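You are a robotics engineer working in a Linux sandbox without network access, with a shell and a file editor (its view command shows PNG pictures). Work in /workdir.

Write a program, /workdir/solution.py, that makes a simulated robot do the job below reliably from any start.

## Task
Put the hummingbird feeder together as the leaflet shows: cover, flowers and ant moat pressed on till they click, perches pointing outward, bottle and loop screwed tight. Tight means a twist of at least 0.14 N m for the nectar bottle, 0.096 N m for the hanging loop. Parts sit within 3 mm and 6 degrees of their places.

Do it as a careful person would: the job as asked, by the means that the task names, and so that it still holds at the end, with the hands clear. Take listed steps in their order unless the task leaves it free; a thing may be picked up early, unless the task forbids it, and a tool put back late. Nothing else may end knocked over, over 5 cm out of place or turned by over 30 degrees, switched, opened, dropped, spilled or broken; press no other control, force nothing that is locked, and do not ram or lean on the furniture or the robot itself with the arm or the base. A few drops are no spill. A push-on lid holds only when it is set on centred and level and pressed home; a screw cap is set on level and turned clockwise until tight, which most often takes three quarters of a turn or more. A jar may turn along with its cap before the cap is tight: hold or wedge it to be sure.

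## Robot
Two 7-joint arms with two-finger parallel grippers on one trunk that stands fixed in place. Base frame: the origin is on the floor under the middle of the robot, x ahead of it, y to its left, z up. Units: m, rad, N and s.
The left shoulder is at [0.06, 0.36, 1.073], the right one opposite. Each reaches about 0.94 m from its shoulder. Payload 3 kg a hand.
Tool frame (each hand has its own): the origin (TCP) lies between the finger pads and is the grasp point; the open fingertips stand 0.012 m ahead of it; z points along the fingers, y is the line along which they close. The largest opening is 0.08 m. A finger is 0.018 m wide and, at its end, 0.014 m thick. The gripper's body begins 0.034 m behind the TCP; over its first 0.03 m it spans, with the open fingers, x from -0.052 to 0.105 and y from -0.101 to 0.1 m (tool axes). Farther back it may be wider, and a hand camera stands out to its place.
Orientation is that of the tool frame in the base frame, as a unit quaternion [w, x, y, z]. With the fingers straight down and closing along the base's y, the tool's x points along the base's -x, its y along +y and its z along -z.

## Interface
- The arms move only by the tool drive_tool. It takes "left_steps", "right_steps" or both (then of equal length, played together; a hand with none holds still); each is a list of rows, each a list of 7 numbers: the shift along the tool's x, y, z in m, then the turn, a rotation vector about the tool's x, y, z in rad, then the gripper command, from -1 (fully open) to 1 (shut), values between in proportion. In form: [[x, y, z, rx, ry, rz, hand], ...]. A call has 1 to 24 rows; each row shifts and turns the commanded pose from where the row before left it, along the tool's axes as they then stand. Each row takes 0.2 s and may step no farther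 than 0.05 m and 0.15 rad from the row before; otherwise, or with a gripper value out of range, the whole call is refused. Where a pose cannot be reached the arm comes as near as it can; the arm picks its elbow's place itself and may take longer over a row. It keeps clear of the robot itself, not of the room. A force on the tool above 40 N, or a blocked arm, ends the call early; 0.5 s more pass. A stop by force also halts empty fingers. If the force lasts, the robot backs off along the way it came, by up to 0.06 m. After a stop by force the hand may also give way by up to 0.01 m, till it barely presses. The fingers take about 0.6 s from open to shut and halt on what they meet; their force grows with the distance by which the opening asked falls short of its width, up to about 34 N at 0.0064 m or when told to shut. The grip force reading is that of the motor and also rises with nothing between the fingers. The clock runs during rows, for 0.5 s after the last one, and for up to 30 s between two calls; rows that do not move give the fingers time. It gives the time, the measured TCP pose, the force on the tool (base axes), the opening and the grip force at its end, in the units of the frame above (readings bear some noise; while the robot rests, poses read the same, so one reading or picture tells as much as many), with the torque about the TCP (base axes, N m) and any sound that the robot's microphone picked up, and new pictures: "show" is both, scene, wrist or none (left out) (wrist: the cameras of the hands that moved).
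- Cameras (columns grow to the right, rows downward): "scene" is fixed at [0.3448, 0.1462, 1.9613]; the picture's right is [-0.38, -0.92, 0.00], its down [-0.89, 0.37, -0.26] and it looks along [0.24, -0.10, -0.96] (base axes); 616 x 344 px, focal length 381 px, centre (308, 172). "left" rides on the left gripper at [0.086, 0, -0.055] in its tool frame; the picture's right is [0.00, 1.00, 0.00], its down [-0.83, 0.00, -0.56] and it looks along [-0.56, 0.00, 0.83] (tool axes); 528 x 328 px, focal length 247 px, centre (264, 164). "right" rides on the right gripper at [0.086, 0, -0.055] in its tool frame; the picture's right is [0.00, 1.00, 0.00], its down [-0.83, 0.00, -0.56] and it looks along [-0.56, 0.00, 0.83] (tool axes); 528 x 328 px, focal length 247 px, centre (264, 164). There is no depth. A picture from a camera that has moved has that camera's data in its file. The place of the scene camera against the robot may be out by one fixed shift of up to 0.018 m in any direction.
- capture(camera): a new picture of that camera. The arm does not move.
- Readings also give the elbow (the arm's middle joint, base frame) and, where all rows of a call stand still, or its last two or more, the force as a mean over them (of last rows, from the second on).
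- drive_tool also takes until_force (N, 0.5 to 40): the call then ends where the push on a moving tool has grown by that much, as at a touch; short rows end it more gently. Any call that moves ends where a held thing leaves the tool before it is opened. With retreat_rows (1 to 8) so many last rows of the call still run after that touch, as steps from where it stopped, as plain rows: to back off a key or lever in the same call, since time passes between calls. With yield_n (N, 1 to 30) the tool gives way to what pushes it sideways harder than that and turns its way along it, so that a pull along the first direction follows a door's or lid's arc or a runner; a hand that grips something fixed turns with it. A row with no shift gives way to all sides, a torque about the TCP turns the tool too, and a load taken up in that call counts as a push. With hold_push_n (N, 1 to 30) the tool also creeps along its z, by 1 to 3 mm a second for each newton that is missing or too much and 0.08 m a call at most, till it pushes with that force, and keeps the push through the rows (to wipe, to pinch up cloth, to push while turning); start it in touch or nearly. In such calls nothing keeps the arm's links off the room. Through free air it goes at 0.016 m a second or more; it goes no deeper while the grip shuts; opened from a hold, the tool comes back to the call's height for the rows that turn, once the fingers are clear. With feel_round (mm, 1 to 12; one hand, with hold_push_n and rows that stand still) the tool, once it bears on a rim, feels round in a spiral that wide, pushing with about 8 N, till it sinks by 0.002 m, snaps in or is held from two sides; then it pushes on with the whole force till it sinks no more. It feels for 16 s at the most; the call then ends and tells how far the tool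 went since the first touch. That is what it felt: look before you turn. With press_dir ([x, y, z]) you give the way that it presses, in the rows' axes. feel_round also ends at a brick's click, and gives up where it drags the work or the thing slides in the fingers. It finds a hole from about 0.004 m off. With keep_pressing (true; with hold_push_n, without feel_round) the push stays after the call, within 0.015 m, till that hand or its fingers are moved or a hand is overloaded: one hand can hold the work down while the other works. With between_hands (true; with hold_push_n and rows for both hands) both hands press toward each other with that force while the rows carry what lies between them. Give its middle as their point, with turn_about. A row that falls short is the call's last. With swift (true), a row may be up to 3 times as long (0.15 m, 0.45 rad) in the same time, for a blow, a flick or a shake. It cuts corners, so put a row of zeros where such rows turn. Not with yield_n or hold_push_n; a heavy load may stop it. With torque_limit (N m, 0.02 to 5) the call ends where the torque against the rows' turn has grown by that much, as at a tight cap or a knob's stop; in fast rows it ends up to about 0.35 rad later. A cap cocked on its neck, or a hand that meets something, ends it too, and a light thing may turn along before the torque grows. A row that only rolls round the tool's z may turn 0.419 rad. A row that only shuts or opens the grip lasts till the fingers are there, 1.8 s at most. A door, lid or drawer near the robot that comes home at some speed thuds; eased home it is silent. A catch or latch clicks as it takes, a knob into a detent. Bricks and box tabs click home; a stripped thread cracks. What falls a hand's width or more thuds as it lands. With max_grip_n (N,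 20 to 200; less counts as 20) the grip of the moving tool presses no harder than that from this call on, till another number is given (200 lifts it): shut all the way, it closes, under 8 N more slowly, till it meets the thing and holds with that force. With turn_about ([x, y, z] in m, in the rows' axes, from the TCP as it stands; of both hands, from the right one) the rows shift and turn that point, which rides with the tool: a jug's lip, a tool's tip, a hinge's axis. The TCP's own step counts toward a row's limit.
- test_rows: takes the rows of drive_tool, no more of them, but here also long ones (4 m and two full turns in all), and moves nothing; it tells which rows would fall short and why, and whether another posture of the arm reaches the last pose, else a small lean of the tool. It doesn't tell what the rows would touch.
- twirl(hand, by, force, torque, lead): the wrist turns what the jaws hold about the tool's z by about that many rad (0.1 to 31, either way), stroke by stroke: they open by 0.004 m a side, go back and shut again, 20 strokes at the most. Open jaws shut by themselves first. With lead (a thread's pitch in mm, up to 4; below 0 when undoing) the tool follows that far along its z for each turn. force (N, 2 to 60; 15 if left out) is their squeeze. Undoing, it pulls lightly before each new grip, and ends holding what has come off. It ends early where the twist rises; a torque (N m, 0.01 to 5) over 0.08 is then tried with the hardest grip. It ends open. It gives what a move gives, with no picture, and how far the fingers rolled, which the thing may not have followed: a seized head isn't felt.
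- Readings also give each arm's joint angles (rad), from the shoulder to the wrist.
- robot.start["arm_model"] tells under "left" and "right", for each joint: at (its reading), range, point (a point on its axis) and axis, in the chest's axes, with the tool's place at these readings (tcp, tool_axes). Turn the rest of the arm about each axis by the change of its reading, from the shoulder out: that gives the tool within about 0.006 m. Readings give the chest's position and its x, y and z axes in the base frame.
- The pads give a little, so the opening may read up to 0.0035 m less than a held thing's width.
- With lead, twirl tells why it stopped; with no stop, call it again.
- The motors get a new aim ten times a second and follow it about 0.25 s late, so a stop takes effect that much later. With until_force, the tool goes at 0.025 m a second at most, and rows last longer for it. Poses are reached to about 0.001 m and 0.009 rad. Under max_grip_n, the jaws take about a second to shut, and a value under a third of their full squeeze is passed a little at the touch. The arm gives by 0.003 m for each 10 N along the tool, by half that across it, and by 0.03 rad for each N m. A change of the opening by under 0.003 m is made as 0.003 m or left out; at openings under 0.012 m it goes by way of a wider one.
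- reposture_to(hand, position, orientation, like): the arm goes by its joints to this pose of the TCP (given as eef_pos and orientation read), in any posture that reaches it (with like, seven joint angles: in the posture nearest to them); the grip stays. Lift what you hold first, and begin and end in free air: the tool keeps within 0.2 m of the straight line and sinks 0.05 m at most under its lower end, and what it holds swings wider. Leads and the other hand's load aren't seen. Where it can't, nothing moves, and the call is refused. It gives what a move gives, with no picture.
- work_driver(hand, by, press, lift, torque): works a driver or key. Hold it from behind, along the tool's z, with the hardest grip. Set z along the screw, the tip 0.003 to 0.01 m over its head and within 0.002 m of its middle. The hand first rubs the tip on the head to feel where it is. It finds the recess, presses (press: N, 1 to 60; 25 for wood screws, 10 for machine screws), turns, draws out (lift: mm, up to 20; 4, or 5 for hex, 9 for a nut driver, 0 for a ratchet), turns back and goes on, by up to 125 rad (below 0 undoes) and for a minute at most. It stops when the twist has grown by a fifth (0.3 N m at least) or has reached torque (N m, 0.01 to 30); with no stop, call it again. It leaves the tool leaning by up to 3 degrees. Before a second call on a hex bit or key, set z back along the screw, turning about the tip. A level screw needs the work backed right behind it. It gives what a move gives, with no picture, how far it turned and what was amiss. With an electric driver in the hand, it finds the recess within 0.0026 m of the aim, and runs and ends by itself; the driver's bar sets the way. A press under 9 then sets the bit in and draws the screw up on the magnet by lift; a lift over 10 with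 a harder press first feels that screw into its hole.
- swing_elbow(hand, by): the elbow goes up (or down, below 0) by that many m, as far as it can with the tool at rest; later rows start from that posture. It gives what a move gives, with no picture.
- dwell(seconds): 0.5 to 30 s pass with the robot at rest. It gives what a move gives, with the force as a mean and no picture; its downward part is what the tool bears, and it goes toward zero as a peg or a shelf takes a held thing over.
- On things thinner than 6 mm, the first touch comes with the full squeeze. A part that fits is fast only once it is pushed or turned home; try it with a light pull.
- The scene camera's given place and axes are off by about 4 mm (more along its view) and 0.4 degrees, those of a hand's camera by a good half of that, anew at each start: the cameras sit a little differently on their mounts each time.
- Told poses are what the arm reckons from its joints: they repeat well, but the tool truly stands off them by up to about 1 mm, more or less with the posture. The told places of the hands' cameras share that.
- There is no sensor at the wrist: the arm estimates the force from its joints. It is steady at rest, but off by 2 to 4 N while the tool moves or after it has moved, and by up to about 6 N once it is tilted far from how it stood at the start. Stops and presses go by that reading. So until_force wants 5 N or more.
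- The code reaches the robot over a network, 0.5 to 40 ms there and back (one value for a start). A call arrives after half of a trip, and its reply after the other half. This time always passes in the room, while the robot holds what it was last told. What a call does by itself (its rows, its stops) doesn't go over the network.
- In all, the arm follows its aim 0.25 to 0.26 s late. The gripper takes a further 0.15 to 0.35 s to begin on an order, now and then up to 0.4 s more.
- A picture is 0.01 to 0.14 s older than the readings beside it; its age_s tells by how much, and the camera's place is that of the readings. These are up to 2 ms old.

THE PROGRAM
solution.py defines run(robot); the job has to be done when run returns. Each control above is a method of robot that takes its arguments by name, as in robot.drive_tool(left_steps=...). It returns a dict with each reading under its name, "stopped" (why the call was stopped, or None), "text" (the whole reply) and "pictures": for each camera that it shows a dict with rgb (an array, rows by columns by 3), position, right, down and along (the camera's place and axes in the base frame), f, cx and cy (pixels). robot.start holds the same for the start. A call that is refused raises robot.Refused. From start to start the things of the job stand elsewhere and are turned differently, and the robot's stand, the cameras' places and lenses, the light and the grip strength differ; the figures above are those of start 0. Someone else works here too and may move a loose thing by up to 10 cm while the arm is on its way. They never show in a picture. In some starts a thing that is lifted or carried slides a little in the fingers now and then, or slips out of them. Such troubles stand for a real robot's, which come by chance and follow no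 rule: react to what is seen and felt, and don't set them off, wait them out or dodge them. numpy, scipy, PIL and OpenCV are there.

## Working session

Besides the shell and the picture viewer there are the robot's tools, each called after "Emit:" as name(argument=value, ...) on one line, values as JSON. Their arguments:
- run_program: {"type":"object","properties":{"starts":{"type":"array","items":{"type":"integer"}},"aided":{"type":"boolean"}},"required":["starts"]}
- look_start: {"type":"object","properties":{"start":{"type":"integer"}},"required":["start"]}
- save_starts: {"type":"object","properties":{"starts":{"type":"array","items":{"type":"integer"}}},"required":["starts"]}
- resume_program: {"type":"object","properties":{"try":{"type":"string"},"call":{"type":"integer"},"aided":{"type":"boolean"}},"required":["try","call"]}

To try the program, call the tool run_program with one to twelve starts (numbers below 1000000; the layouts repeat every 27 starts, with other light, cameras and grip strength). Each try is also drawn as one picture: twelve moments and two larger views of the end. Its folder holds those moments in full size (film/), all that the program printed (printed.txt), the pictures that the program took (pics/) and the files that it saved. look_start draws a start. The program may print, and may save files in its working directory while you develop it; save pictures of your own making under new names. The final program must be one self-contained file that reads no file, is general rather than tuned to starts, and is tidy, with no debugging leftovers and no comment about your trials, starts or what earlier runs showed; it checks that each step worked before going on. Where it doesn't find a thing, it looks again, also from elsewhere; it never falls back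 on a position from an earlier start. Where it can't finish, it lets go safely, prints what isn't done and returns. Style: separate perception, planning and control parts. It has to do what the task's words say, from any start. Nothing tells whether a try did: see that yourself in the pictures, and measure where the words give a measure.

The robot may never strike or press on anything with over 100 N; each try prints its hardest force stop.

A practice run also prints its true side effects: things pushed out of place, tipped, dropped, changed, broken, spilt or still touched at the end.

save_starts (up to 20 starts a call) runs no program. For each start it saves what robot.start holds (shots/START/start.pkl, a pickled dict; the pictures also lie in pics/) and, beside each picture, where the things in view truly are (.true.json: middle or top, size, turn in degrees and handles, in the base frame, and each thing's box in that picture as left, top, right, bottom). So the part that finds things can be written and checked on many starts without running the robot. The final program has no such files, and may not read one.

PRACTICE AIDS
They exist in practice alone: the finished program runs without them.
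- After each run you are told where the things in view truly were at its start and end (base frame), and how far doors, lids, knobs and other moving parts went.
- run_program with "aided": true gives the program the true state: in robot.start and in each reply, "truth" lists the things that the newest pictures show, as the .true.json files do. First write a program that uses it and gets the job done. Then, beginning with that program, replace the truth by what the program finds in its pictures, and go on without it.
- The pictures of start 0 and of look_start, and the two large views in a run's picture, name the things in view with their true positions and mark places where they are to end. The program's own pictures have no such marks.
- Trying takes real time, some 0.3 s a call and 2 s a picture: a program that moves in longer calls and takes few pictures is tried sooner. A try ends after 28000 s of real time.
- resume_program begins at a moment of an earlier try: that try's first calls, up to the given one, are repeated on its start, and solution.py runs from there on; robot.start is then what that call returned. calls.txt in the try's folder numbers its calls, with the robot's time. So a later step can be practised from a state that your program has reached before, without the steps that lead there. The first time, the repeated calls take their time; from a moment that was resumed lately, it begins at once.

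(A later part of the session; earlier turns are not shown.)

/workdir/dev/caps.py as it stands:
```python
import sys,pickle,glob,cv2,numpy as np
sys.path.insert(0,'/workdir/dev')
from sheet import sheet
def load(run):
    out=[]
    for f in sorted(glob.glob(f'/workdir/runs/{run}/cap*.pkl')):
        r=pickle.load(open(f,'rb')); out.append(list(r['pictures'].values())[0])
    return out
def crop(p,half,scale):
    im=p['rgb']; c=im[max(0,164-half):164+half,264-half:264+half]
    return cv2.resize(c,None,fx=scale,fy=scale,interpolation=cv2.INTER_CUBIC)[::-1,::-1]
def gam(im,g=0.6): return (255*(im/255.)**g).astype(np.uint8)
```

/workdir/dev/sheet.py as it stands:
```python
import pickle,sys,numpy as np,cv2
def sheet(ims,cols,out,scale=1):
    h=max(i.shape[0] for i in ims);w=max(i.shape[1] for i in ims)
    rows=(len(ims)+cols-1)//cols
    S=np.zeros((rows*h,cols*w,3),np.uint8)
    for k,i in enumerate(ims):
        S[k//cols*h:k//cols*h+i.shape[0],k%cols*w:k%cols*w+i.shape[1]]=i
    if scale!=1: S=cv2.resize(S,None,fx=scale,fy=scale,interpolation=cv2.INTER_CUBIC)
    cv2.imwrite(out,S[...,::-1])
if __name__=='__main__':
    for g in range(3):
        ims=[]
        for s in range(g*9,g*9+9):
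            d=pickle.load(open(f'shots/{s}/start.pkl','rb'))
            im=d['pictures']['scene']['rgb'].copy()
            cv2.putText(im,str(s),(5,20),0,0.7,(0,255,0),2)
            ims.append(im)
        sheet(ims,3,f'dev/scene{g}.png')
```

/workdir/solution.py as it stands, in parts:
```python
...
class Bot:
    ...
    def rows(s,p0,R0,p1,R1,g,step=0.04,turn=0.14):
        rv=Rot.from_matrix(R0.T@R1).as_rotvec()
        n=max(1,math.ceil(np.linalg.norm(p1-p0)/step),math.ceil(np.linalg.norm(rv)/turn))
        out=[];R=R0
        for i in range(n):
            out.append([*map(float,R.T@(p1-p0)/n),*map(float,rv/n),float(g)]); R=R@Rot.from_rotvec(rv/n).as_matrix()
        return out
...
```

View /workdir/dev/a.png

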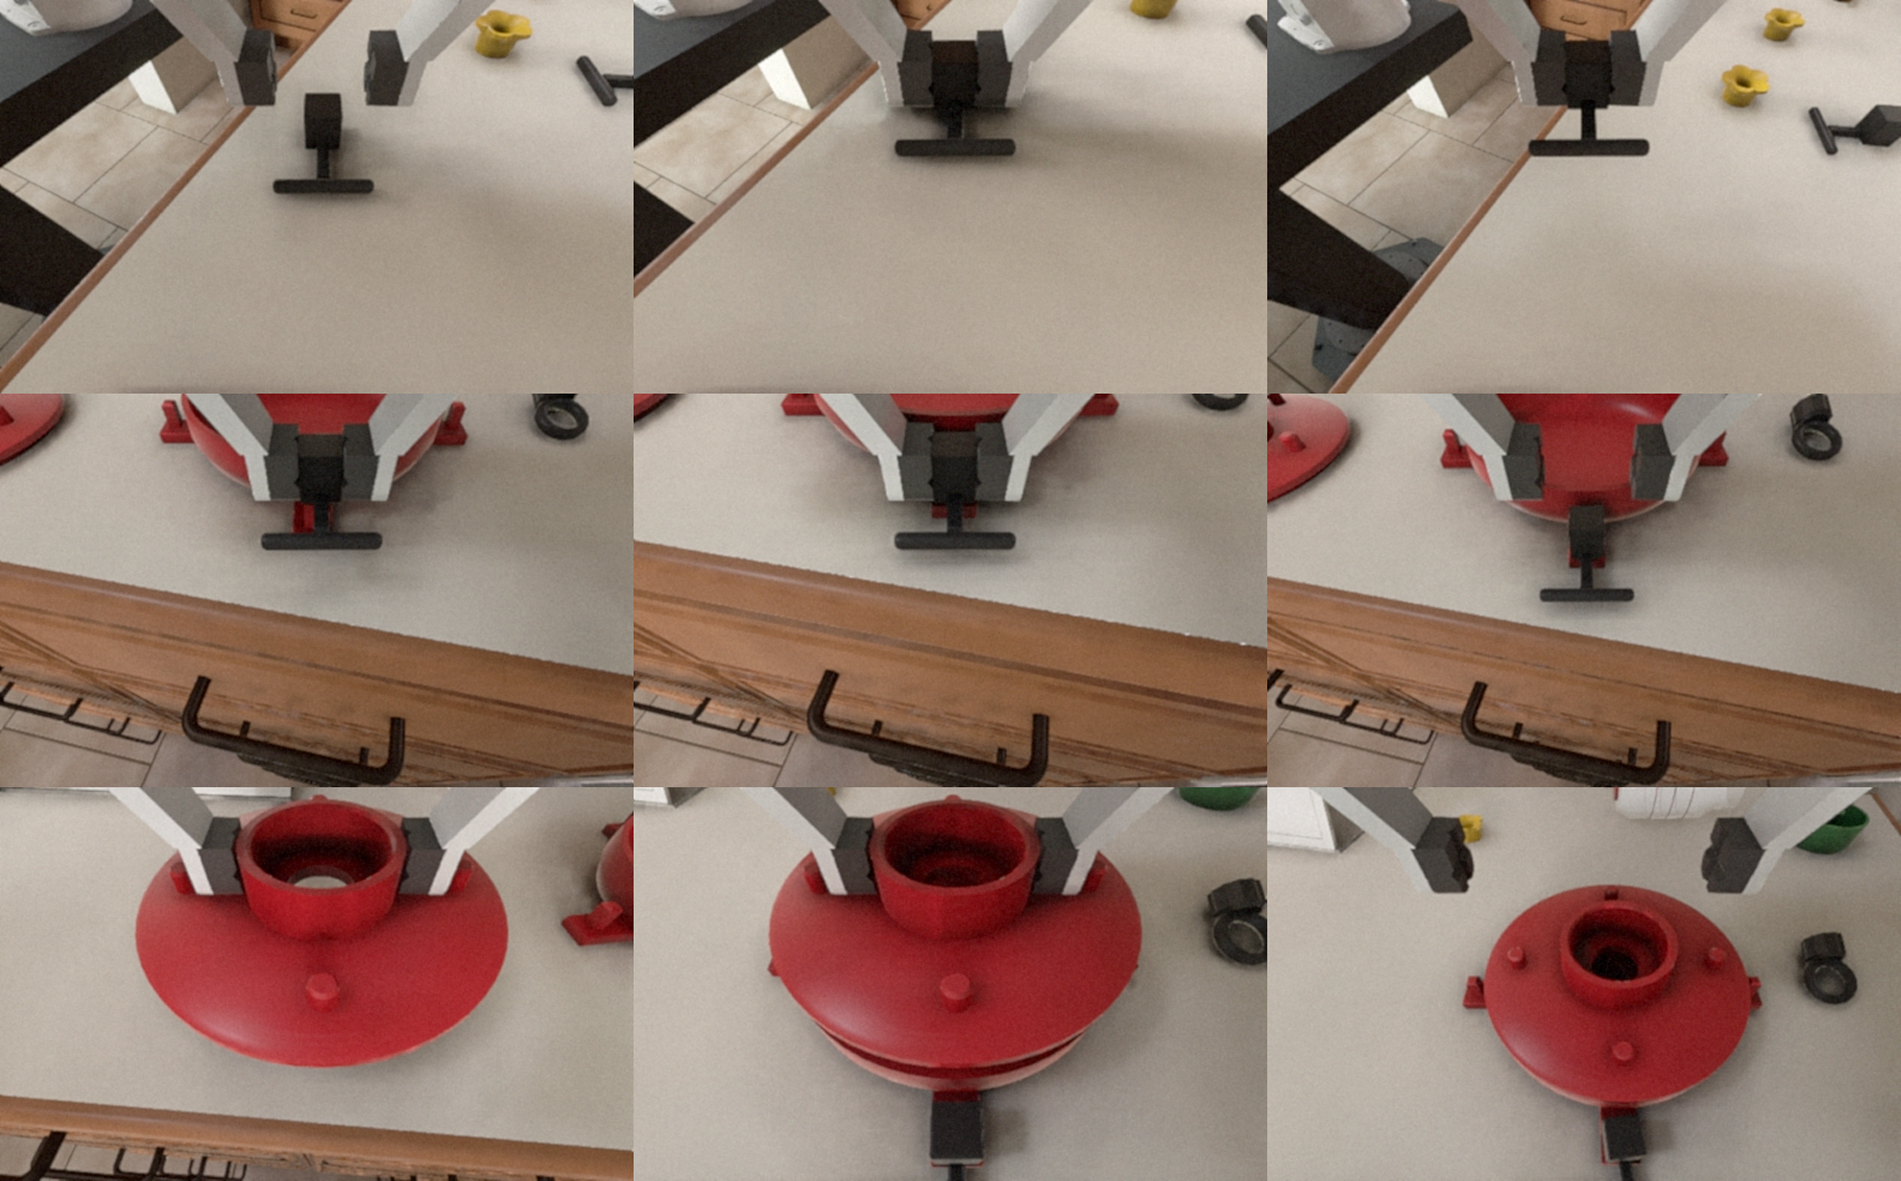

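```bash
cd /workdir; cat > dev/lib1.py <<'E'
import numpy as np, pickle, math
from scipy.spatial.transform import Rotation as Rot
DOWN=np.array([[-1.,0,0],[0,1,0],[0,0,-1]])
def rv(v): return Rot.from_rotvec(v).as_matrix()
def lg(R): return Rot.from_matrix(R).as_rotvec()
def Rz(a): return rv([0,0,np.radians(a)])
def Ry(a): return rv([0,np.radians(a),0])
def Rx(a): return rv([np.radians(a),0,0])
def q2m(q): return Rot.from_quat([q[1],q[2],q[3],q[0]]).as_matrix()
def pol(r,a): return np.array([r*np.cos(np.radians(a)),r*np.sin(np.radians(a)),0])
def yawR(a,tilt=0): return Rz(a+180)@Ry(tilt)@DOWN   # camera side toward azimuth a; tilt>0: camera side up
CAM=np.array([0.086,0,-0.055]); ALONG=np.array([-0.562,0,0.827]); Z=0.885
UP=np.array([0,0,1.])
class Arm:
    n=0
    def __init__(s,robot,h):
        s.r=robot; s.h=h; s.last=robot.start; s.cp,s.cR=s.pose(); w=s.last[h+'_width']
        s.g=1 if s.last[h+'_gripper_force']>10 else max(-1,1-2*w/0.08)
    def pose(s): return np.array(s.last[s.h+'_eef_pos']),q2m(s.last[s.h+'_orientation'])
    def say(s,tag):
        r=s.last;h=s.h
        extra=[l[:150] for l in r['text'].split('\n') if not l.startswith(('clock','left_','right_','chest','left joints','right joints'))]
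        print(f"{tag} t={r['clock']} p={r[h+'_eef_pos']} F={r[h+'_wrist_force']} T={r[h+'_ft_torque']} w={r[h+'_width']} g={r[h+'_gripper_force']} {extra}")
    def truth(s,*names,near=None):
        out=[]
        for name in names:
            T=[t for t in s.last.get('truth',[]) if name in t['name']]
            if near is not None: T=sorted(T,key=lambda t:np.linalg.norm(np.array(t['centre'][:2])-near[:2]))[:1]
            out+=[(name,t['centre'],t['yaw'],t['tilt']) for t in T]
        print('     ',out)
    def drive(s,rows,**k):
        for i in range(0,len(rows),24):
            c=rows[i:i+24]
            s.last=s.r.drive_tool(**{s.h+'_steps':c},**k)
            if s.last['stopped'] or any(a in k for a in('hold_push_n','yield_n','turn_about')):
                s.cp,s.cR=s.pose()
                if s.last['stopped']: return True
            else:
                for r in c: s.cp=s.cp+s.cR@r[:3]; s.cR=s.cR@rv(r[3:6])
        return False
    def line(s,p1,R1,step=0.03,turn=0.14,**k):
        v=lg(s.cR.T@R1); d=p1-s.cp
        n=max(1,math.ceil(np.linalg.norm(d)/step),math.ceil(np.linalg.norm(v)/turn)); rows=[];R=s.cR
        for i in range(n): rows.append([*map(float,R.T@d/n),*map(float,v/n),float(s.g)]); R=R@rv(v/n)
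        return s.drive(rows,**k)
    def go(s,p,R=None,n=0):
        p=np.array(p,float); R=s.cR if R is None else R
        if s.line(p,R): s.say('STOP'); return
        for i in range(n):
            pp,RR=s.pose()
            if np.linalg.norm(pp-p)>0.004 or (np.linalg.norm(pp-p)<0.0003 and np.linalg.norm(lg(RR.T@R))<0.004): break
            s.line(s.cp+p-pp,R@RR.T@s.cR)
        pp,RR=s.pose()
        if np.linalg.norm(pp-p)>0.002 or np.linalg.norm(lg(RR.T@R))>0.02: print('  go err',np.round((pp-p)*1000,1),np.round(np.degrees(lg(RR@R.T)),1),s.last[s.h+'_joint angles'])
    def up(s,d): s.go(s.pose()[0]+[0,0,d])
    def hand(s,w,**k):
        s.g=1-2*w/0.08; s.drive([[0,0,0,0,0,0,s.g]],**k); s.say('hand')
    def push(s,d,F,step=0.0015):
        st=s.line(s.cp-UP*d,s.cR,step,until_force=F); s.say(f'push{F}'); return st
    def snap(s,c=None):
        r=s.r.capture(camera=c or s.h); Arm.n+=1; r['state']={k:v for k,v in s.last.items() if k!='pictures'}
        pickle.dump(r,open(f'cap{Arm.n:03d}.pkl','wb'))
    def look(s,t,R,d): s.go(np.array(t)-R@(CAM+ALONG*d),R); s.snap()
E
cat dev/lib1.py > solution.py; cat >> solution.py <<'E'
def run(robot):
    r=Arm(robot,'right'); l=Arm(robot,'left')
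    B=np.array([0.6746,-0.2313,Z]); ba=-168.6
    l.go([0.45,0.4,1.15],DOWN)
    C=np.array([0.6348,-0.0308,Z]); R=yawR(94+135); g=C+[0,0,0.026]
    r.go(g+UP*0.08,R); r.hand(0.068); r.go(g,R,3); r.hand(0); r.up(0.045)
    R=yawR(ba+45); t=B+[0,0,0.022+0.026]
    r.go(t+UP*0.025,R); r.go(t+UP*0.010+[0.002,0,0],R,3)
    r.push(0.02,6); r.truth('cover','base'); r.push(0.02,25); r.truth('cover','base')
    r.up(0.02); B=np.array([0.655,-0.02,Z]); t=B+[0,0,0.048]; R=yawR(180)
    r.go(t+UP*0.02,R); r.go(t+UP*0.005,R,3); r.push(0.01,6); r.hand(0.068); r.up(0.06); r.truth('cover','base')
    r.look(B+UP*0.03,yawR(180),0.17)
    r.go([0.55,-0.3,1.05],DOWN)
    # flower
    F=np.array([0.6519,0.2211,Z]); R=yawR(-168.8+90+72*4); g=F+UP*0.0155
    l.go(g+UP*0.08,R); l.hand(0.042); l.go(g,R,3); l.hand(0); l.snap(); l.up(0.07); l.snap(); l.truth('flower',near=F)
    a=135; R=yawR(a); B=np.array([t['centre'] for t in l.last['truth'] if 'base' in t['name']][0]); B[2]=Z; B[1]+=0.0005
    t=B+pol(0.046,a)+UP*(0.032+0.0155)
    l.go(t+UP*0.03,R)
    for off in (0.003,0.002,0.001,0):
        print('off',off)
        l.go(t+pol(off,a+90)+UP*0.012,R,3)
        if off==0.003: l.snap()
        for f in (6,12):
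            l.push(0.018,f); print('  height',round((l.pose()[0][2]-t[2])*1000,1)); l.truth('flower','base',near=t)
        if l.pose()[0][2]-t[2]<0.004: break
        l.up(0.005)
    for f in (18,25): l.push(0.018,f); print('  height',round((l.pose()[0][2]-t[2])*1000,1))
    l.snap(); l.hand(0.036); l.up(0.04); l.snap(); l.truth('flower','base',near=t)
    l.go([0.5,0.3,1.05],DOWN)
    # bottle: bring it nearer
    O=np.array([0.8944,-0.2636,0.913]); oa=101.9
    R=rv(pol(np.radians(-25),oa))@yawR(oa)
    r.go(O-R[:,2]*0.1+UP*0.03,R); r.hand(0.08); r.go(O-R[:,2]*0.06,R); r.go(O,R,2); r.hand(0); r.up(0.03); r.snap(); r.truth('bottle')
    O=np.array([0.70,-0.23,0.913]); R=yawR(180)
    r.go(O+UP*0.03,R); r.go(O+UP*0.005,R,2); r.push(0.01,6); r.hand(0.08); r.up(0.08); r.truth('bottle')
E
```

```text
(no output)
```

Emit:
run_program(starts=[0], aided=true)

```text
start 0: the program ran to its end; ended at 111 s after 88 calls; force stops 1, the hardest at 69 N; side effects: none; picture: runs/008_start0/film.png
truly, at the start (base frame, m): feeder base middle [0.675, -0.231, 0.898], turned -169.0 degrees; feeder perch middle [0.603, 0.113, 0.893], turned -64.0 degrees; feeder perch middle [0.714, 0.215, 0.893], turned -162.0 degrees; feeder perch middle [0.598, 0.333, 0.893], turned -11.0 degrees; feeder perch middle [0.608, 0.389, 0.893], turned 5.0 degrees; feeder cover middle [0.635, -0.03, 0.898], turned 94.0 degrees; feeder flower middle [0.821, -0.099, 0.892], turned 127.0 degrees; feeder flower middle [0.652, 0.221, 0.892], turned -151.0 degrees; feeder flower middle [0.71, 0.4, 0.892], turned 16.0 degrees; feeder flower middle [0.666, 0.309, 0.892], turned 73.0 degrees; nectar bottle middle [0.894, -0.263, 0.913], turned -78.0 degrees; ant moat middle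 [0.874, -0.394, 0.902], turned 114.0 degrees; hanging loop middle [0.717, -0.363, 0.893], turned -82.0 degrees; feeder leaflet middle [0.87, 0.21, 1.018], turned -90.0 degrees; gift tag drawer middle [0.708, -0.243, 0.754], slid to 0.0 (shut 0.0, open 0.28)
truly, at the end (base frame, m): feeder base middle [0.662, -0.027, 0.898], turned 134.0 degrees; feeder perch middle [0.603, 0.113, 0.893], turned -64.0 degrees; feeder perch middle [0.714, 0.215, 0.893], turned -162.0 degrees; feeder cover middle [0.662, -0.027, 0.92], turned 44.0 degrees; feeder flower middle [0.821, -0.099, 0.892], turned 127.0 degrees; feeder flower middle [0.625, 0.011, 0.927], turned 133.0 degrees; feeder flower middle [0.71, 0.4, 0.892], turned 16.0 degrees; feeder flower middle [0.666, 0.309, 0.892], turned 73.0 degrees; nectar bottle middle [0.698, -0.22, 0.913], turned 89.0 degrees; ant moat middle [0.874, -0.394, 0.902], turned 114.0 degrees; hanging loop middle [0.717, -0.363, 0.893], turned -82.0 degrees; gift tag drawer middle [0.708, -0.243, 0.754], slid to 0.0 (shut 0.0, open 0.28); ribbon drawer middle [0.708, 0.203, 0.754], slid to 0.0 (shut 0.0, open 0.28); feeder leaflet middle [0.87, 0.21, 1.018], turned -90.0 degrees; streamer drawer middle [0.708, -0.243, 0.602], slid to 0.0 (shut 0.0, open 0.28)
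truly, parts that move: gift tag drawer slides from 0 (shut) to 280 (open) mm: 0 at the start, 0 to 0 on the way, 0 at the end; ribbon drawer slides from 0 (shut) to 280 (open) mm: 0 at the start, 0 to 0 on the way, 0 at the end; streamer drawer slides from 0 (shut) to 280 (open) mm: 0 at the start, 0 to 0 on the way, 0 at the end; balloon drawer slides from 0 (shut) to 280 (open) mm: 0 at the start, 0 to 0 on the way, 0 at the end
e, as far along as th"]
  height 7.6
      [('flower', [0.622, 0.012, 0.931], 134.0, 1), ('base', [0.658, -0.021, 0.898], 134.0, 0)]
off 0
push6 t=77.0 p=[0.6229, 0.0129, 0.9399] F=[1.0, 1.8, 1.4] T=[-0.39, 0.08, 0.12] w=0.0258 g=34.5 ["stopped in row 7 (left hand): the force on the tool changed by as much as was asked; the commanded pose now lies on the row's line, as far along as th"]
  height 7.4
      [('flower', [0.623, 0.013, 0.931], 134.0, 1), ('base', [0.658, -0.021, 0.898], 134.0, 0)]
push12 t=78.9 p=[0.623, 0.0127, 0.9399] F=[0.8, 1.8, 1.3] T=[-0.31, -0.08, 0.17] w=0.0258 g=34.4 ["stopped in row 6 (left hand): the force on the tool changed by as much as was asked; the commanded pose now lies on the row's line, as far along as th"]
  height 7.4
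      [('flower', [0.623, 0.013, 0.931], 134.0, 2), ('base', [0.658, -0.022, 0.898], 134.0, 0)]
push18 t=82.5 p=[0.6235, 0.0127, 0.9398] F=[0.4, 1.5, 1.0] T=[-0.12, 0.04, 0.12] w=0.0258 g=33.7 ["stopped in row 12 (left hand): the force on the tool changed by as much as was asked; the commanded pose now lies on the row's line, as far along as t"]
  height 7.3
push25 t=85.7 p=[0.6235, 0.0127, 0.9333] F=[-3.7, 5.8, 23.2] T=[-0.38, 0.09, 0.08] w=0.0258 g=34.0 []
  height 0.8
hand t=87.6 p=[0.6232, 0.0128, 0.9332] F=[0.8, 2.0, 1.4] T=[-0.27, 0.31, 0.21] w=0.0357 g=0.0 []
      [('flower', [0.625, 0.011, 0.927], 133.0, 35), ('base', [0.662, -0.027, 0.898], 134.0, 0)]
hand t=96.6 p=[0.8529, -0.2734, 1.0329] F=[-0.4, -0.4, -1.3] T=[0.13, -0.08, -0.09] w=0.0801 g=0.0 []
STOP t=99.1 p=[0.8928, -0.2644, 0.9192] F=[-1.5, 0.1, 1.8] T=[0.1, 0.15, 0.04] w=0.0801 g=0.1 ['stops so far: 1, the hardest at 69 N', 'stopped in row 2 (right hand): the force on the tool passed its limit at 69 N (the readings are from after the stop); the commanded pose is now the me']
hand t=101.0 p=[0.8928, -0.2645, 0.9188] F=[-0.5, -0.2, 0.4] T=[0.14, 0.12, 0.04] w=0.0546 g=33.8 ['stops so far: 1, the hardest at 69 N']
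      [('bottle', [0.895, -0.263, 0.943], 14.0, 90)]
push6 t=108.8 p=[0.6997, -0.2298, 0.9188] F=[-0.1, -0.8, 0.3] T=[0.08, 0.11, 0.05] w=0.0546 g=34.1 ['stops so far: 1, the hardest at 69 N', "stopped in row 3 (right hand): the force on the tool changed by as much as was asked; the commanded pose now lies on the row's line, as far along as t"]
hand t=109.9 p=[0.6997, -0.2297, 0.9188] F=[0.1, -0.9, -0.3] T=[0.1, 0.12, 0.05] w=0.0795 g=0.0 ['stops so far: 1, the hardest at 69 N']
      [('bottle', [0.698, -0.22, 0.913], 89.0, 90)]
```

```bash
cd /workdir; cut -c1-170 runs/008_start0/printed.txt | head -36; python3 - <<'E'
import sys;sys.path.insert(0,'dev')
from caps import *
P=load('008_start0');print(len(P))
sheet([gam(p['rgb'][::-1,::-1],0.8) for p in P],3,'dev/a.png',1.2)
E
```

```text
hand t=6.5 p=[0.6345, -0.0308, 0.9911] F=[-0.6, -1.0, -0.3] T=[0.19, -0.17, 0.04] w=0.0681 g=0.0 []
hand t=11.5 p=[0.6344, -0.0307, 0.9105] F=[-0.7, -1.3, 0.9] T=[0.35, -0.3, 0.15] w=0.0489 g=33.9 []
push6 t=19.7 p=[0.6763, -0.2313, 0.9334] F=[-0.3, -0.5, -1.2] T=[0.09, -0.08, 0.04] w=0.0489 g=33.8 ["stopped in row 8 (right hand): the force on the tool changed by as m
      [('cover', [0.677, -0.231, 0.922], 102.0, 1), ('base', [0.677, -0.231, 0.898], -169.0, 0)]
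push25 t=22.9 p=[0.6772, -0.2312, 0.9313] F=[0.4, -0.3, -0.5] T=[0.16, 0.06, 0.03] w=0.0489 g=34.1 ['heard: snap', "stopped in row 13 (right hand): the force on the tool 
      [('cover', [0.677, -0.231, 0.92], 102.0, 0), ('base', [0.677, -0.231, 0.898], -169.0, 0)]
  go err [-0.6 -0.2 -2. ] [-0.1 -0.2  0.2] [0.407, 0.536, 0.136, 1.628, -0.087, 0.981, 0.567]
push6 t=31.2 p=[0.6548, -0.0203, 0.9314] F=[-1.3, -0.1, 0.0] T=[0.0, -0.04, 0.12] w=0.0489 g=33.6 ["stopped in row 7 (right hand): the force on the tool changed by as muc
hand t=32.4 p=[0.6548, -0.0203, 0.9314] F=[-1.8, -0.3, -0.3] T=[0.03, -0.15, 0.12] w=0.0681 g=0.1 []
      [('cover', [0.655, -0.02, 0.92], 45.0, 0), ('base', [0.655, -0.02, 0.898], 134.0, 0)]
  go err [ 1.2  0.6 -1.5] [ 0.2  0.  -0.1] [0.14, -0.131, -0.017, 2.283, 0.002, 0.988, 0.124]
hand t=41.7 p=[0.6522, 0.2213, 0.9802] F=[0.6, 1.4, 0.6] T=[-0.16, 0.04, 0.1] w=0.042 g=0.2 []
hand t=46.8 p=[0.6518, 0.221, 0.9011] F=[0.1, 0.9, 0.5] T=[0.08, -0.14, 0.03] w=0.0258 g=34.0 []
      [('flower', [0.651, 0.221, 0.962], -151.0, 0)]
off 0.003
push6 t=54.7 p=[0.6203, 0.0106, 0.9405] F=[-0.3, 0.4, 0.3] T=[-0.1, -0.01, 0.25] w=0.0258 g=33.8 ["stopped in row 6 (left hand): the force on the tool changed by as much 
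  height 8.0
      [('flower', [0.62, 0.011, 0.931], 134.0, 0), ('base', [0.655, -0.02, 0.898], 134.0, 0)]
push12 t=56.6 p=[0.6208, 0.0102, 0.9403] F=[-0.1, 0.3, 0.0] T=[-0.03, 0.05, 0.22] w=0.0258 g=34.0 ["stopped in row 7 (left hand): the force on the tool changed by as much
  height 7.8
      [('flower', [0.621, 0.011, 0.931], 134.0, 1), ('base', [0.656, -0.02, 0.898], 134.0, 0)]
off 0.002
push6 t=62.4 p=[0.6216, 0.0114, 0.9402] F=[0.3, 0.2, -0.1] T=[-0.02, 0.16, 0.06] w=0.0258 g=34.2 ["stopped in row 8 (left hand): the force on the tool changed by as much 
  height 7.7
      [('flower', [0.621, 0.012, 0.931], 134.0, 1), ('base', [0.656, -0.021, 0.898], 134.0, 0)]
push12 t=63.9 p=[0.6211, 0.0115, 0.9402] F=[0.4, 0.4, -0.4] T=[-0.05, 0.16, 0.11] w=0.0258 g=33.7 ["stopped in row 5 (left hand): the force on the tool changed by as much
  height 7.7
      [('flower', [0.621, 0.012, 0.931], 134.0, 1), ('base', [0.657, -0.021, 0.898], 134.0, 0)]
off 0.001
push6 t=69.7 p=[0.6214, 0.012, 0.9402] F=[-0.2, 2.2, 0.2] T=[-0.04, 0.01, 0.1] w=0.0258 g=34.0 ["stopped in row 7 (left hand): the force on the tool changed by as much as
  height 7.7
      [('flower', [0.621, 0.012, 0.931], 134.0, 0), ('base', [0.657, -0.021, 0.898], 134.0, 0)]
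push12 t=71.4 p=[0.6221, 0.0115, 0.9401] F=[0.3, 2.3, 0.6] T=[-0.28, 0.08, 0.13] w=0.0258 g=33.7 ["stopped in row 6 (left hand): the force on the tool changed by as much 
  height 7.6
      [('flower', [0.622, 0.012, 0.931], 134.0, 1), ('base', [0.658, -0.021, 0.898], 134.0, 0)]
off 0
7
```

View /workdir/dev/a.png

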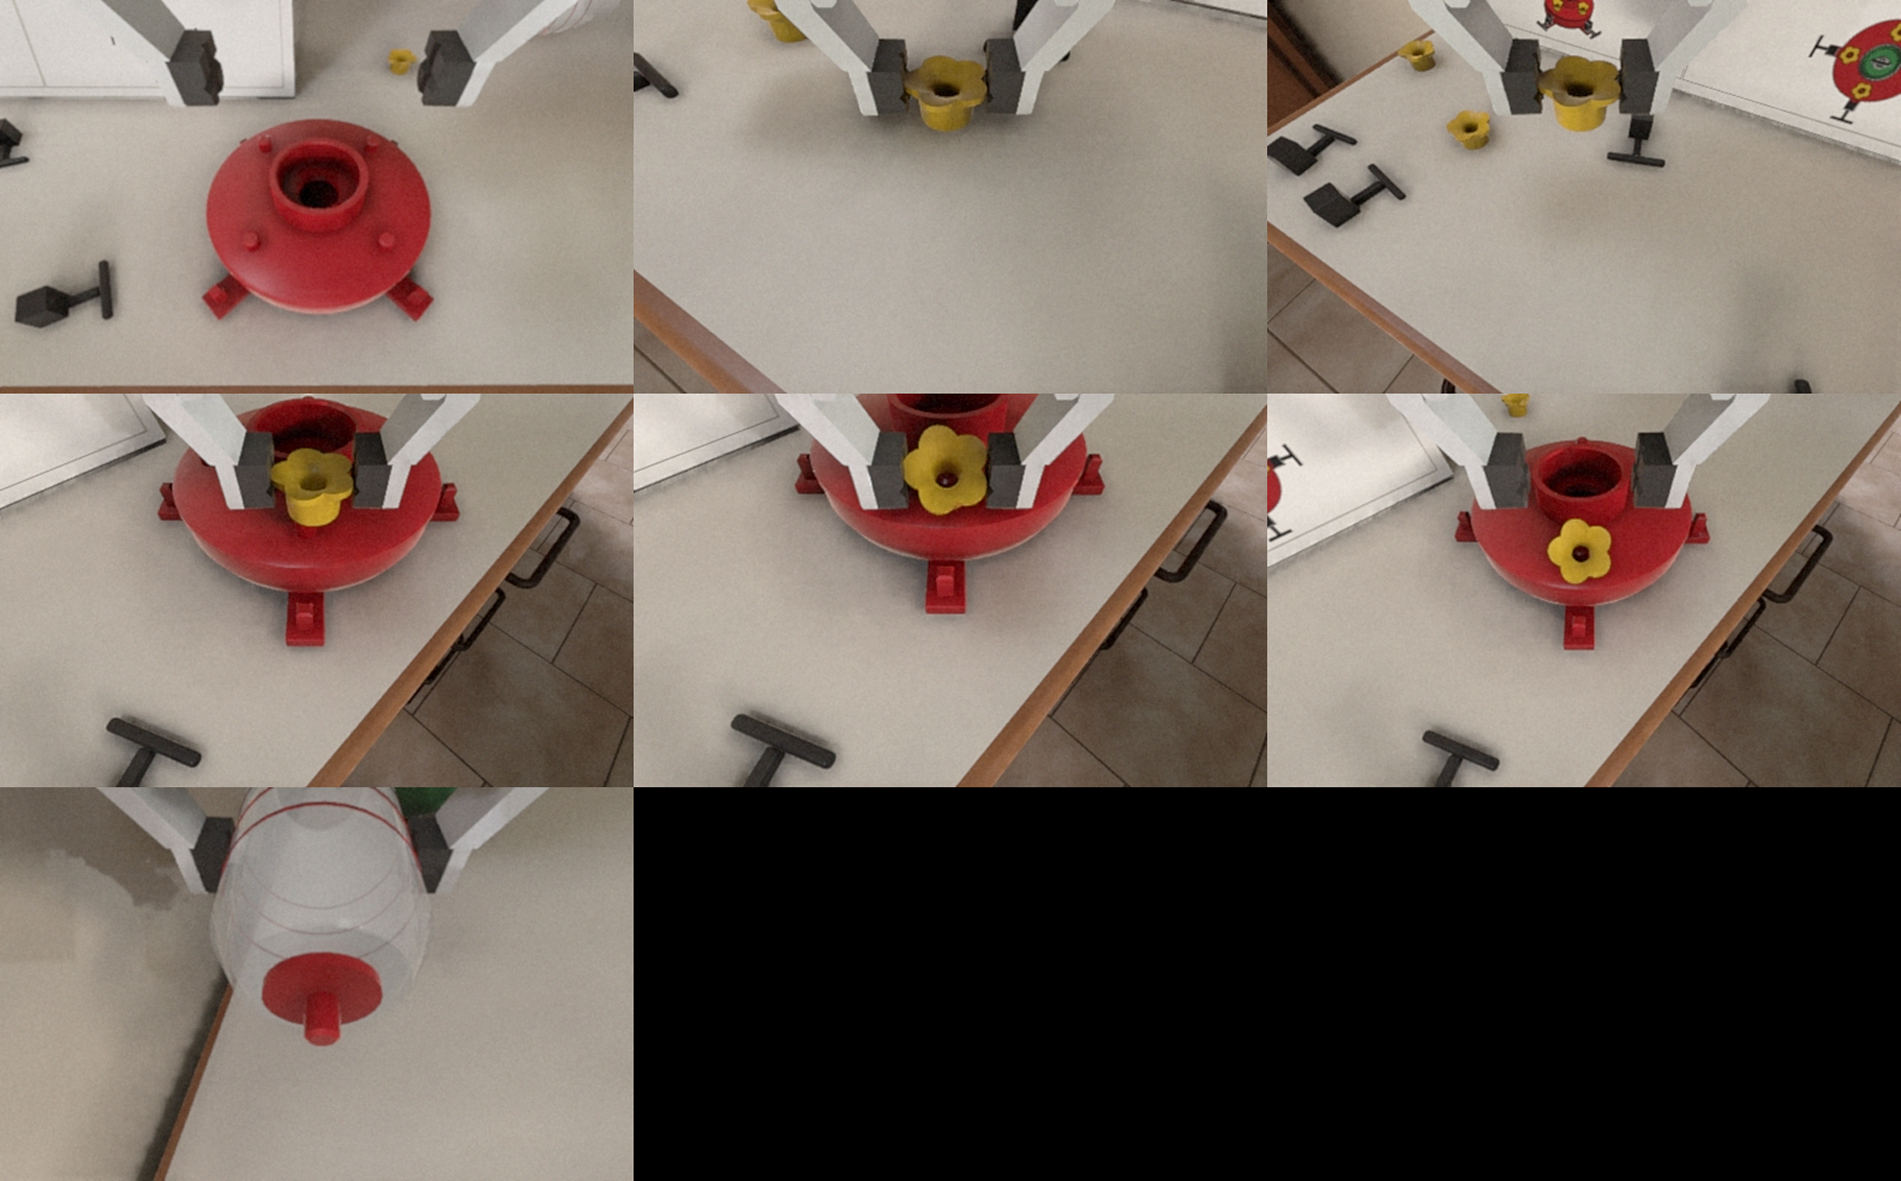

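View /workdir/runs/008_start0/film.png

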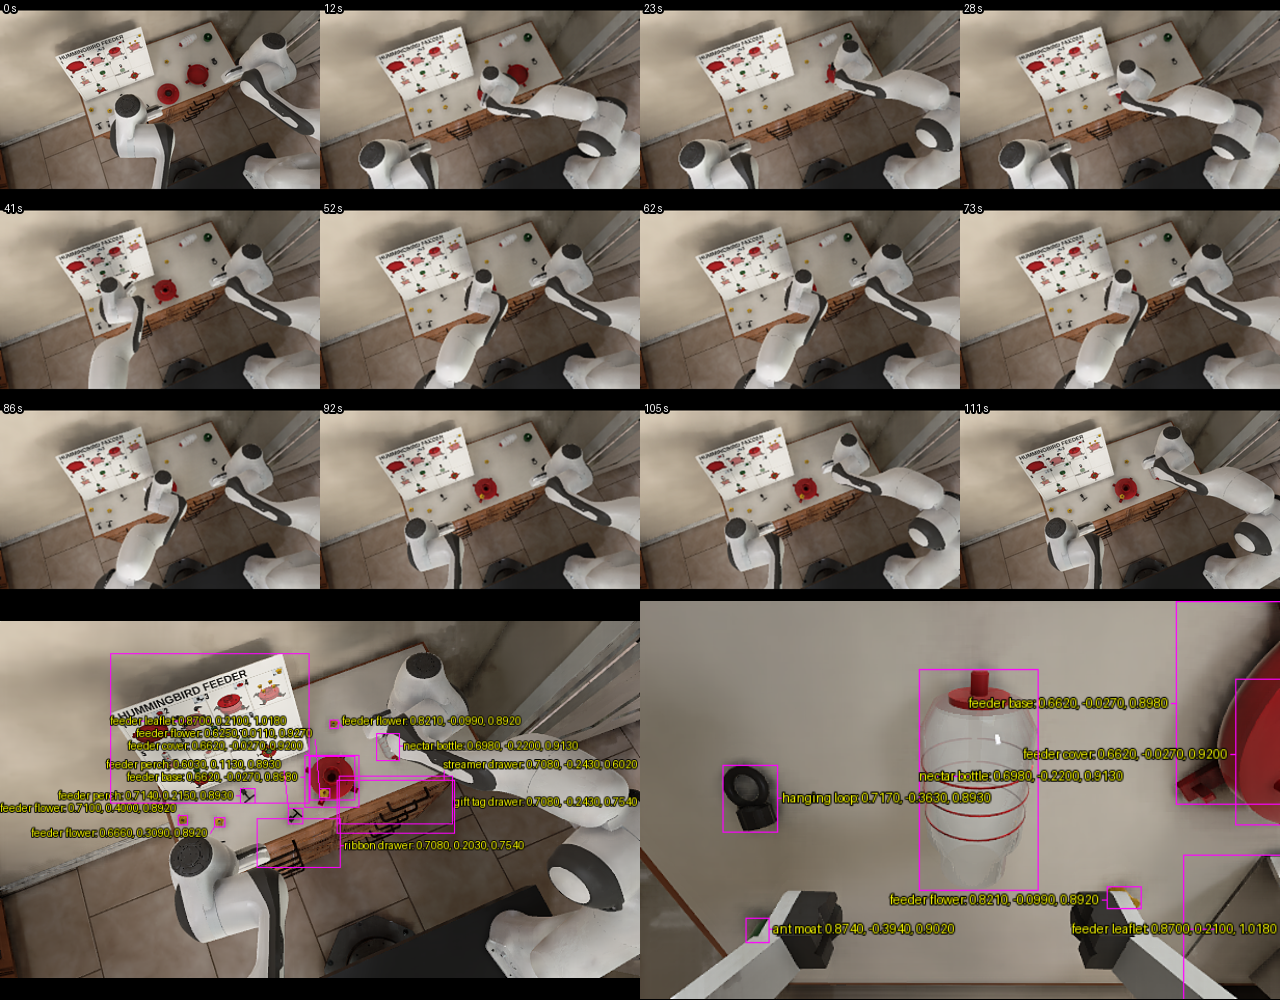

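```bash
cd /workdir; sed -n '22,34p' runs/008_start0/calls.txt; cat dev/lib1.py > solution.py; cat >> solution.py <<'E'
def run(robot):
    r=Arm(robot,'right'); l=Arm(robot,'left')
    r.say('r'); l.say('l')
    r.go([0.55,-0.3,1.05],DOWN)
    F=np.array([0.6519,0.2211,Z]); R=yawR(-168.8+90+72*4); g=F+UP*0.0155
    l.go(g+UP*0.08,R); l.hand(0.042); l.go(g+UP*0.02,R); l.go(g,R,3); l.hand(0); l.up(0.07)
    a=134.5; R=yawR(a); B=np.array([0.6548,-0.0195,Z])
    t=B+pol(0.046,a)+UP*(0.032+0.0155)
    l.go(t+UP*0.03,R)
    l.go(t+UP*0.012,R,3); l.snap()
    for f in (5,8,12,16,22):
        l.push(0.018,f); print('  height',round((l.pose()[0][2]-t[2])*1000,1)); l.truth('flower','base',near=t)
        if 'snap' in l.last['text']: break
    l.snap(); l.hand(0.036); l.up(0.04); l.snap(); l.truth('flower','base',near=t)
    l.go([0.5,0.3,1.05],DOWN)
    O=np.array([0.8944,-0.2636,0.913]); oa=101.9
    R=rv(pol(np.radians(-20),oa))@yawR(oa); g=O+UP*0.004
    r.go(g-R[:,2]*0.1+UP*0.03,R); r.hand(0.074); r.go(g-R[:,2]*0.06,R); r.line(g,R,0.01); r.hand(0); r.up(0.03); r.truth('bottle')
    O=np.array([0.70,-0.23,0.917]); R=yawR(0)
    r.go(O+UP*0.03,yawR(90)); r.go(O+UP*0.03,yawR(180)); r.go(O+UP*0.005,yawR(180),2); r.push(0.015,6); r.hand(0.07); r.up(0.08); r.truth('bottle')
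    r.drive([[0,0,0,0,0,0,r.g]]*10); r.truth('bottle')
    c=np.array([t['centre'] for t in r.last['truth'] if 'bottle' in t['name']][0])
    # cap points to the robot; come from the cap's side, camera up
    R=yawR(0,0); R=yawR(180,0)
    R=Ry(-60)@yawR(180) if False else yawR(180,-25)
    g=c+[-0.024,0,0.002]
    r.go(g-R[:,2]*0.06,R); r.line(g,R,0.01); r.hand(0); r.up(0.06); r.snap(); r.truth('bottle')
    R2=yawR(180,65); p=np.array([0.66,-0.25,Z+0.083+0.03])
    r.go(p,R2); r.snap(); r.truth('bottle'); print(r.last['right_joint angles'])
E
```

```text
22 29.0 s drive_tool
23 31.2 s drive_tool
24 32.4 s drive_tool
25 33.5 s drive_tool
26 34.3 s drive_tool
27 34.3 s capture
28 37.6 s drive_tool
29 40.6 s drive_tool
30 41.7 s drive_tool
31 42.9 s drive_tool
32 43.6 s drive_tool
33 44.4 s drive_tool
34 45.1 s drive_tool
```

```bash
cd /workdir; python3 - <<'E'
s=open('solution.py').read()
i=s.index("    R2=yawR(180,65)")
s=s[:i]+'''    p=np.array([0.66,-0.22,Z+0.083+0.04])
    r.go(p,yawR(180,0)); r.go(p,yawR(90,0)); r.go(p,yawR(90,65)); r.snap(); r.truth('bottle'); print(r.last['right_joint angles'])
    r.go(p-UP*0.03); r.push(0.02,5); r.truth('bottle'); r.hand(0.08); r.truth('bottle')
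    r.go(r.cp-r.cR[:,2]*0.06); r.snap(); r.truth('bottle')
    r.go(p+[-0.03,0,0.06],yawR(135,0)); r.snap(); r.go(p+[-0.03,0,0.06],yawR(180,0)); r.snap(); r.truth('bottle','base')
'''
open('solution.py','w').write(s)
E
```

```text
(no output)
```

Emit:
resume_program(try="008_start0", call=26, aided=true)

```text
start 0: the program ran to its end; ended at 109 s after 56 calls; force stops 0; side effects: none; picture: runs/009_start0/film.png
truly, at the start (base frame, m): feeder base middle [0.675, -0.231, 0.898], turned -169.0 degrees; feeder perch middle [0.603, 0.113, 0.893], turned -64.0 degrees; feeder perch middle [0.714, 0.215, 0.893], turned -162.0 degrees; feeder perch middle [0.598, 0.333, 0.893], turned -11.0 degrees; feeder perch middle [0.608, 0.389, 0.893], turned 5.0 degrees; feeder cover middle [0.635, -0.03, 0.898], turned 94.0 degrees; feeder flower middle [0.821, -0.099, 0.892], turned 127.0 degrees; feeder flower middle [0.652, 0.221, 0.892], turned -151.0 degrees; feeder flower middle [0.71, 0.4, 0.892], turned 16.0 degrees; feeder flower middle [0.666, 0.309, 0.892], turned 73.0 degrees; nectar bottle middle [0.894, -0.263, 0.913], turned -78.0 degrees; ant moat middle [0.874, -0.394, 0.902], turned 114.0 degrees; hanging loop middle [0.717, -0.363, 0.893], turned -82.0 degrees; feeder leaflet middle [0.87, 0.21, 1.018], turned -90.0 degrees; gift tag drawer middle [0.708, -0.243, 0.754], slid to 0.0 (shut 0.0, open 0.28)
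truly, at the end (base frame, m): feeder base middle [0.655, -0.02, 0.898], turned 135.0 degrees; feeder perch middle [0.603, 0.113, 0.893], turned -64.0 degrees; feeder perch middle [0.714, 0.215, 0.893], turned -162.0 degrees; feeder cover middle [0.655, -0.02, 0.92], turned 45.0 degrees; feeder flower middle [0.821, -0.099, 0.892], turned 127.0 degrees; feeder flower middle [0.622, 0.013, 0.923], turned 134.0 degrees; feeder flower middle [0.71, 0.4, 0.892], turned 16.0 degrees; feeder flower middle [0.666, 0.309, 0.892], turned 73.0 degrees; nectar bottle middle [0.66, -0.218, 0.944], turned -77.0 degrees; ant moat middle [0.874, -0.394, 0.902], turned 114.0 degrees; hanging loop middle [0.717, -0.363, 0.893], turned -82.0 degrees; gift tag drawer middle [0.708, -0.243, 0.754], slid to 0.0 (shut 0.0, open 0.28); ribbon drawer middle [0.708, 0.203, 0.754], slid to 0.0 (shut 0.0, open 0.28); feeder leaflet middle [0.87, 0.21, 1.018], turned -90.0 degrees
truly, parts that move: gift tag drawer slides from 0 (shut) to 280 (open) mm: 0 at the start, 0 to 0 on the way, 0 at the end; ribbon drawer slides from 0 (shut) to 280 (open) mm: 0 at the start, 0 to 0 on the way, 0 at the end; streamer drawer slides from 0 (shut) to 280 (open) mm: 0 at the start, 0 to 0 on the way, 0 at the end; balloon drawer slides from 0 (shut) to 280 (open) mm: 0 at the start, 0 to 0 on the way, 0 at the end
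he commanded pose now lies on the row's line, as far along as t"]
  height 0.0
      [('flower', [0.622, 0.013, 0.924], 134.0, 0), ('base', [0.655, -0.02, 0.898], 134.0, 0)]
push8 t=57.8 p=[0.6225, 0.0128, 0.9318] F=[1.6, 0.8, -0.8] T=[-0.16, 0.23, 0.17] w=0.0258 g=34.1 ['heard: snap', "stopped in row 5 (left hand): the force on the tool changed by as much as was asked; the commanded pose now lies on the row's line, as far along as th"]
  height -0.7
      [('flower', [0.622, 0.013, 0.923], 134.0, 0), ('base', [0.655, -0.02, 0.898], 135.0, 0)]
hand t=58.8 p=[0.6227, 0.0128, 0.9329] F=[1.7, 0.9, 0.0] T=[-0.23, 0.2, -0.09] w=0.0357 g=0.0 []
      [('flower', [0.622, 0.013, 0.923], 134.0, 0), ('base', [0.655, -0.02, 0.898], 135.0, 0)]
hand t=66.3 p=[0.8617, -0.2714, 1.0398] F=[0.0, 0.7, -0.9] T=[0.01, 0.18, -0.05] w=0.0741 g=0.1 []
hand t=71.4 p=[0.8952, -0.264, 0.9155] F=[-0.6, -0.8, -0.1] T=[0.07, -0.06, 0.13] w=0.0546 g=33.6 []
      [('bottle', [0.897, -0.263, 0.942], 12.0, 90)]
  go err [ 0.4 -0.8 -1.9] [ 0.2 -0.2 -0.2] [0.393, 0.456, -0.218, 1.784, 0.124, 0.911, 1.695]
  go err [ 1.3 -0.5 -1.9] [-0.  -0.2 -0.1] [0.175, 0.449, 0.028, 1.782, -0.016, 0.908, 0.211]
push6 t=81.7 p=[0.6998, -0.2297, 0.9159] F=[-0.6, -1.2, 0.1] T=[0.17, -0.02, 0.05] w=0.0546 g=33.4 ["stopped in row 8 (right hand): the force on the tool changed by as much as was asked; the commanded pose now lies on the row's line, as far along as t"]
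hand t=82.9 p=[0.6997, -0.2297, 0.916] F=[-0.5, -1.2, -0.3] T=[0.17, -0.05, 0.06] w=0.0696 g=0.1 []
      [('bottle', [0.698, -0.234, 0.913], 90.0, 90)]
      [('bottle', [0.698, -0.234, 0.913], 90.0, 90)]
hand t=91.2 p=[0.6739, -0.2346, 0.9149] F=[0.7, 0.7, -0.6] T=[-0.01, 0.08, 0.05] w=0.0546 g=34.1 []
      [('bottle', [0.699, -0.235, 0.972], 89.0, 90)]
      [('bottle', [0.661, -0.218, 0.985], -77.0, 0)]
[-0.086, 0.368, 0.044, 1.925, 1.196, 1.312, 0.894]
push5 t=102.5 p=[0.66, -0.2202, 0.9682] F=[-1.7, 0.0, 0.8] T=[0.09, 0.0, -0.11] w=0.0546 g=34.2 ["stopped in row 10 (right hand): the force on the tool changed by as much as was asked; the commanded pose now lies on the row's line, as far along as "]
      [('bottle', [0.66, -0.218, 0.944], -77.0, 1)]
hand t=103.7 p=[0.66, -0.2202, 0.9682] F=[-1.9, 0.1, 0.5] T=[0.09, 0.02, -0.11] w=0.0795 g=0.0 []
      [('bottle', [0.66, -0.218, 0.944], -77.0, 0)]
      [('bottle', [0.66, -0.218, 0.944], -77.0, 0)]
      [('bottle', [0.66, -0.218, 0.944], -77.0, 0), ('base', [0.655, -0.02, 0.898], 135.0, 0)]
```

```bash
cd /workdir; tail -3 runs/009_start0/calls.txt; cat dev/lib1.py > solution.py; cat >> solution.py <<'E'
def run(robot):
    r=Arm(robot,'right'); l=Arm(robot,'left'); r.g=-1
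    O=np.array([0.660,-0.218,Z]); R=yawR(270); g=O+UP*0.088
    r.go(g+UP*0.07,R); r.go(g+UP*0.02,R); r.go(g,R,3); r.hand(0); r.up(0.065); r.snap(); r.truth('bottle')
    B=np.array([0.6548,-0.0203,Z]); t=B+UP*(0.049+0.088)
    r.go(t+UP*0.015,R); r.go(t+UP*0.004,R,3); r.snap(); r.truth('bottle','base')
    r.push(0.025,5); print('depth',(t[2]-r.pose()[0][2])*1000); r.truth('bottle','base'); r.snap()
    r.push(0.025,10); print('depth',(t[2]-r.pose()[0][2])*1000); r.truth('bottle','base')
    for i in range(6):
        r.drive([[0,0,0,0,0,0.125,1]]*4,hold_push_n=8,torque_limit=0.3); r.say('turn'); r.truth('bottle','base')
    for i in range(4):
        r.last=robot.twirl(hand='right',by=1.5,force=20,torque=0.2,lead=3); r.say('twirl'); print(r.last['text'].split('chest axes')[1]);r.truth('bottle','base')
    r.snap()
E
```

```text
80 107.2 s capture
81 109.0 s drive_tool
82 109.0 s capture
```

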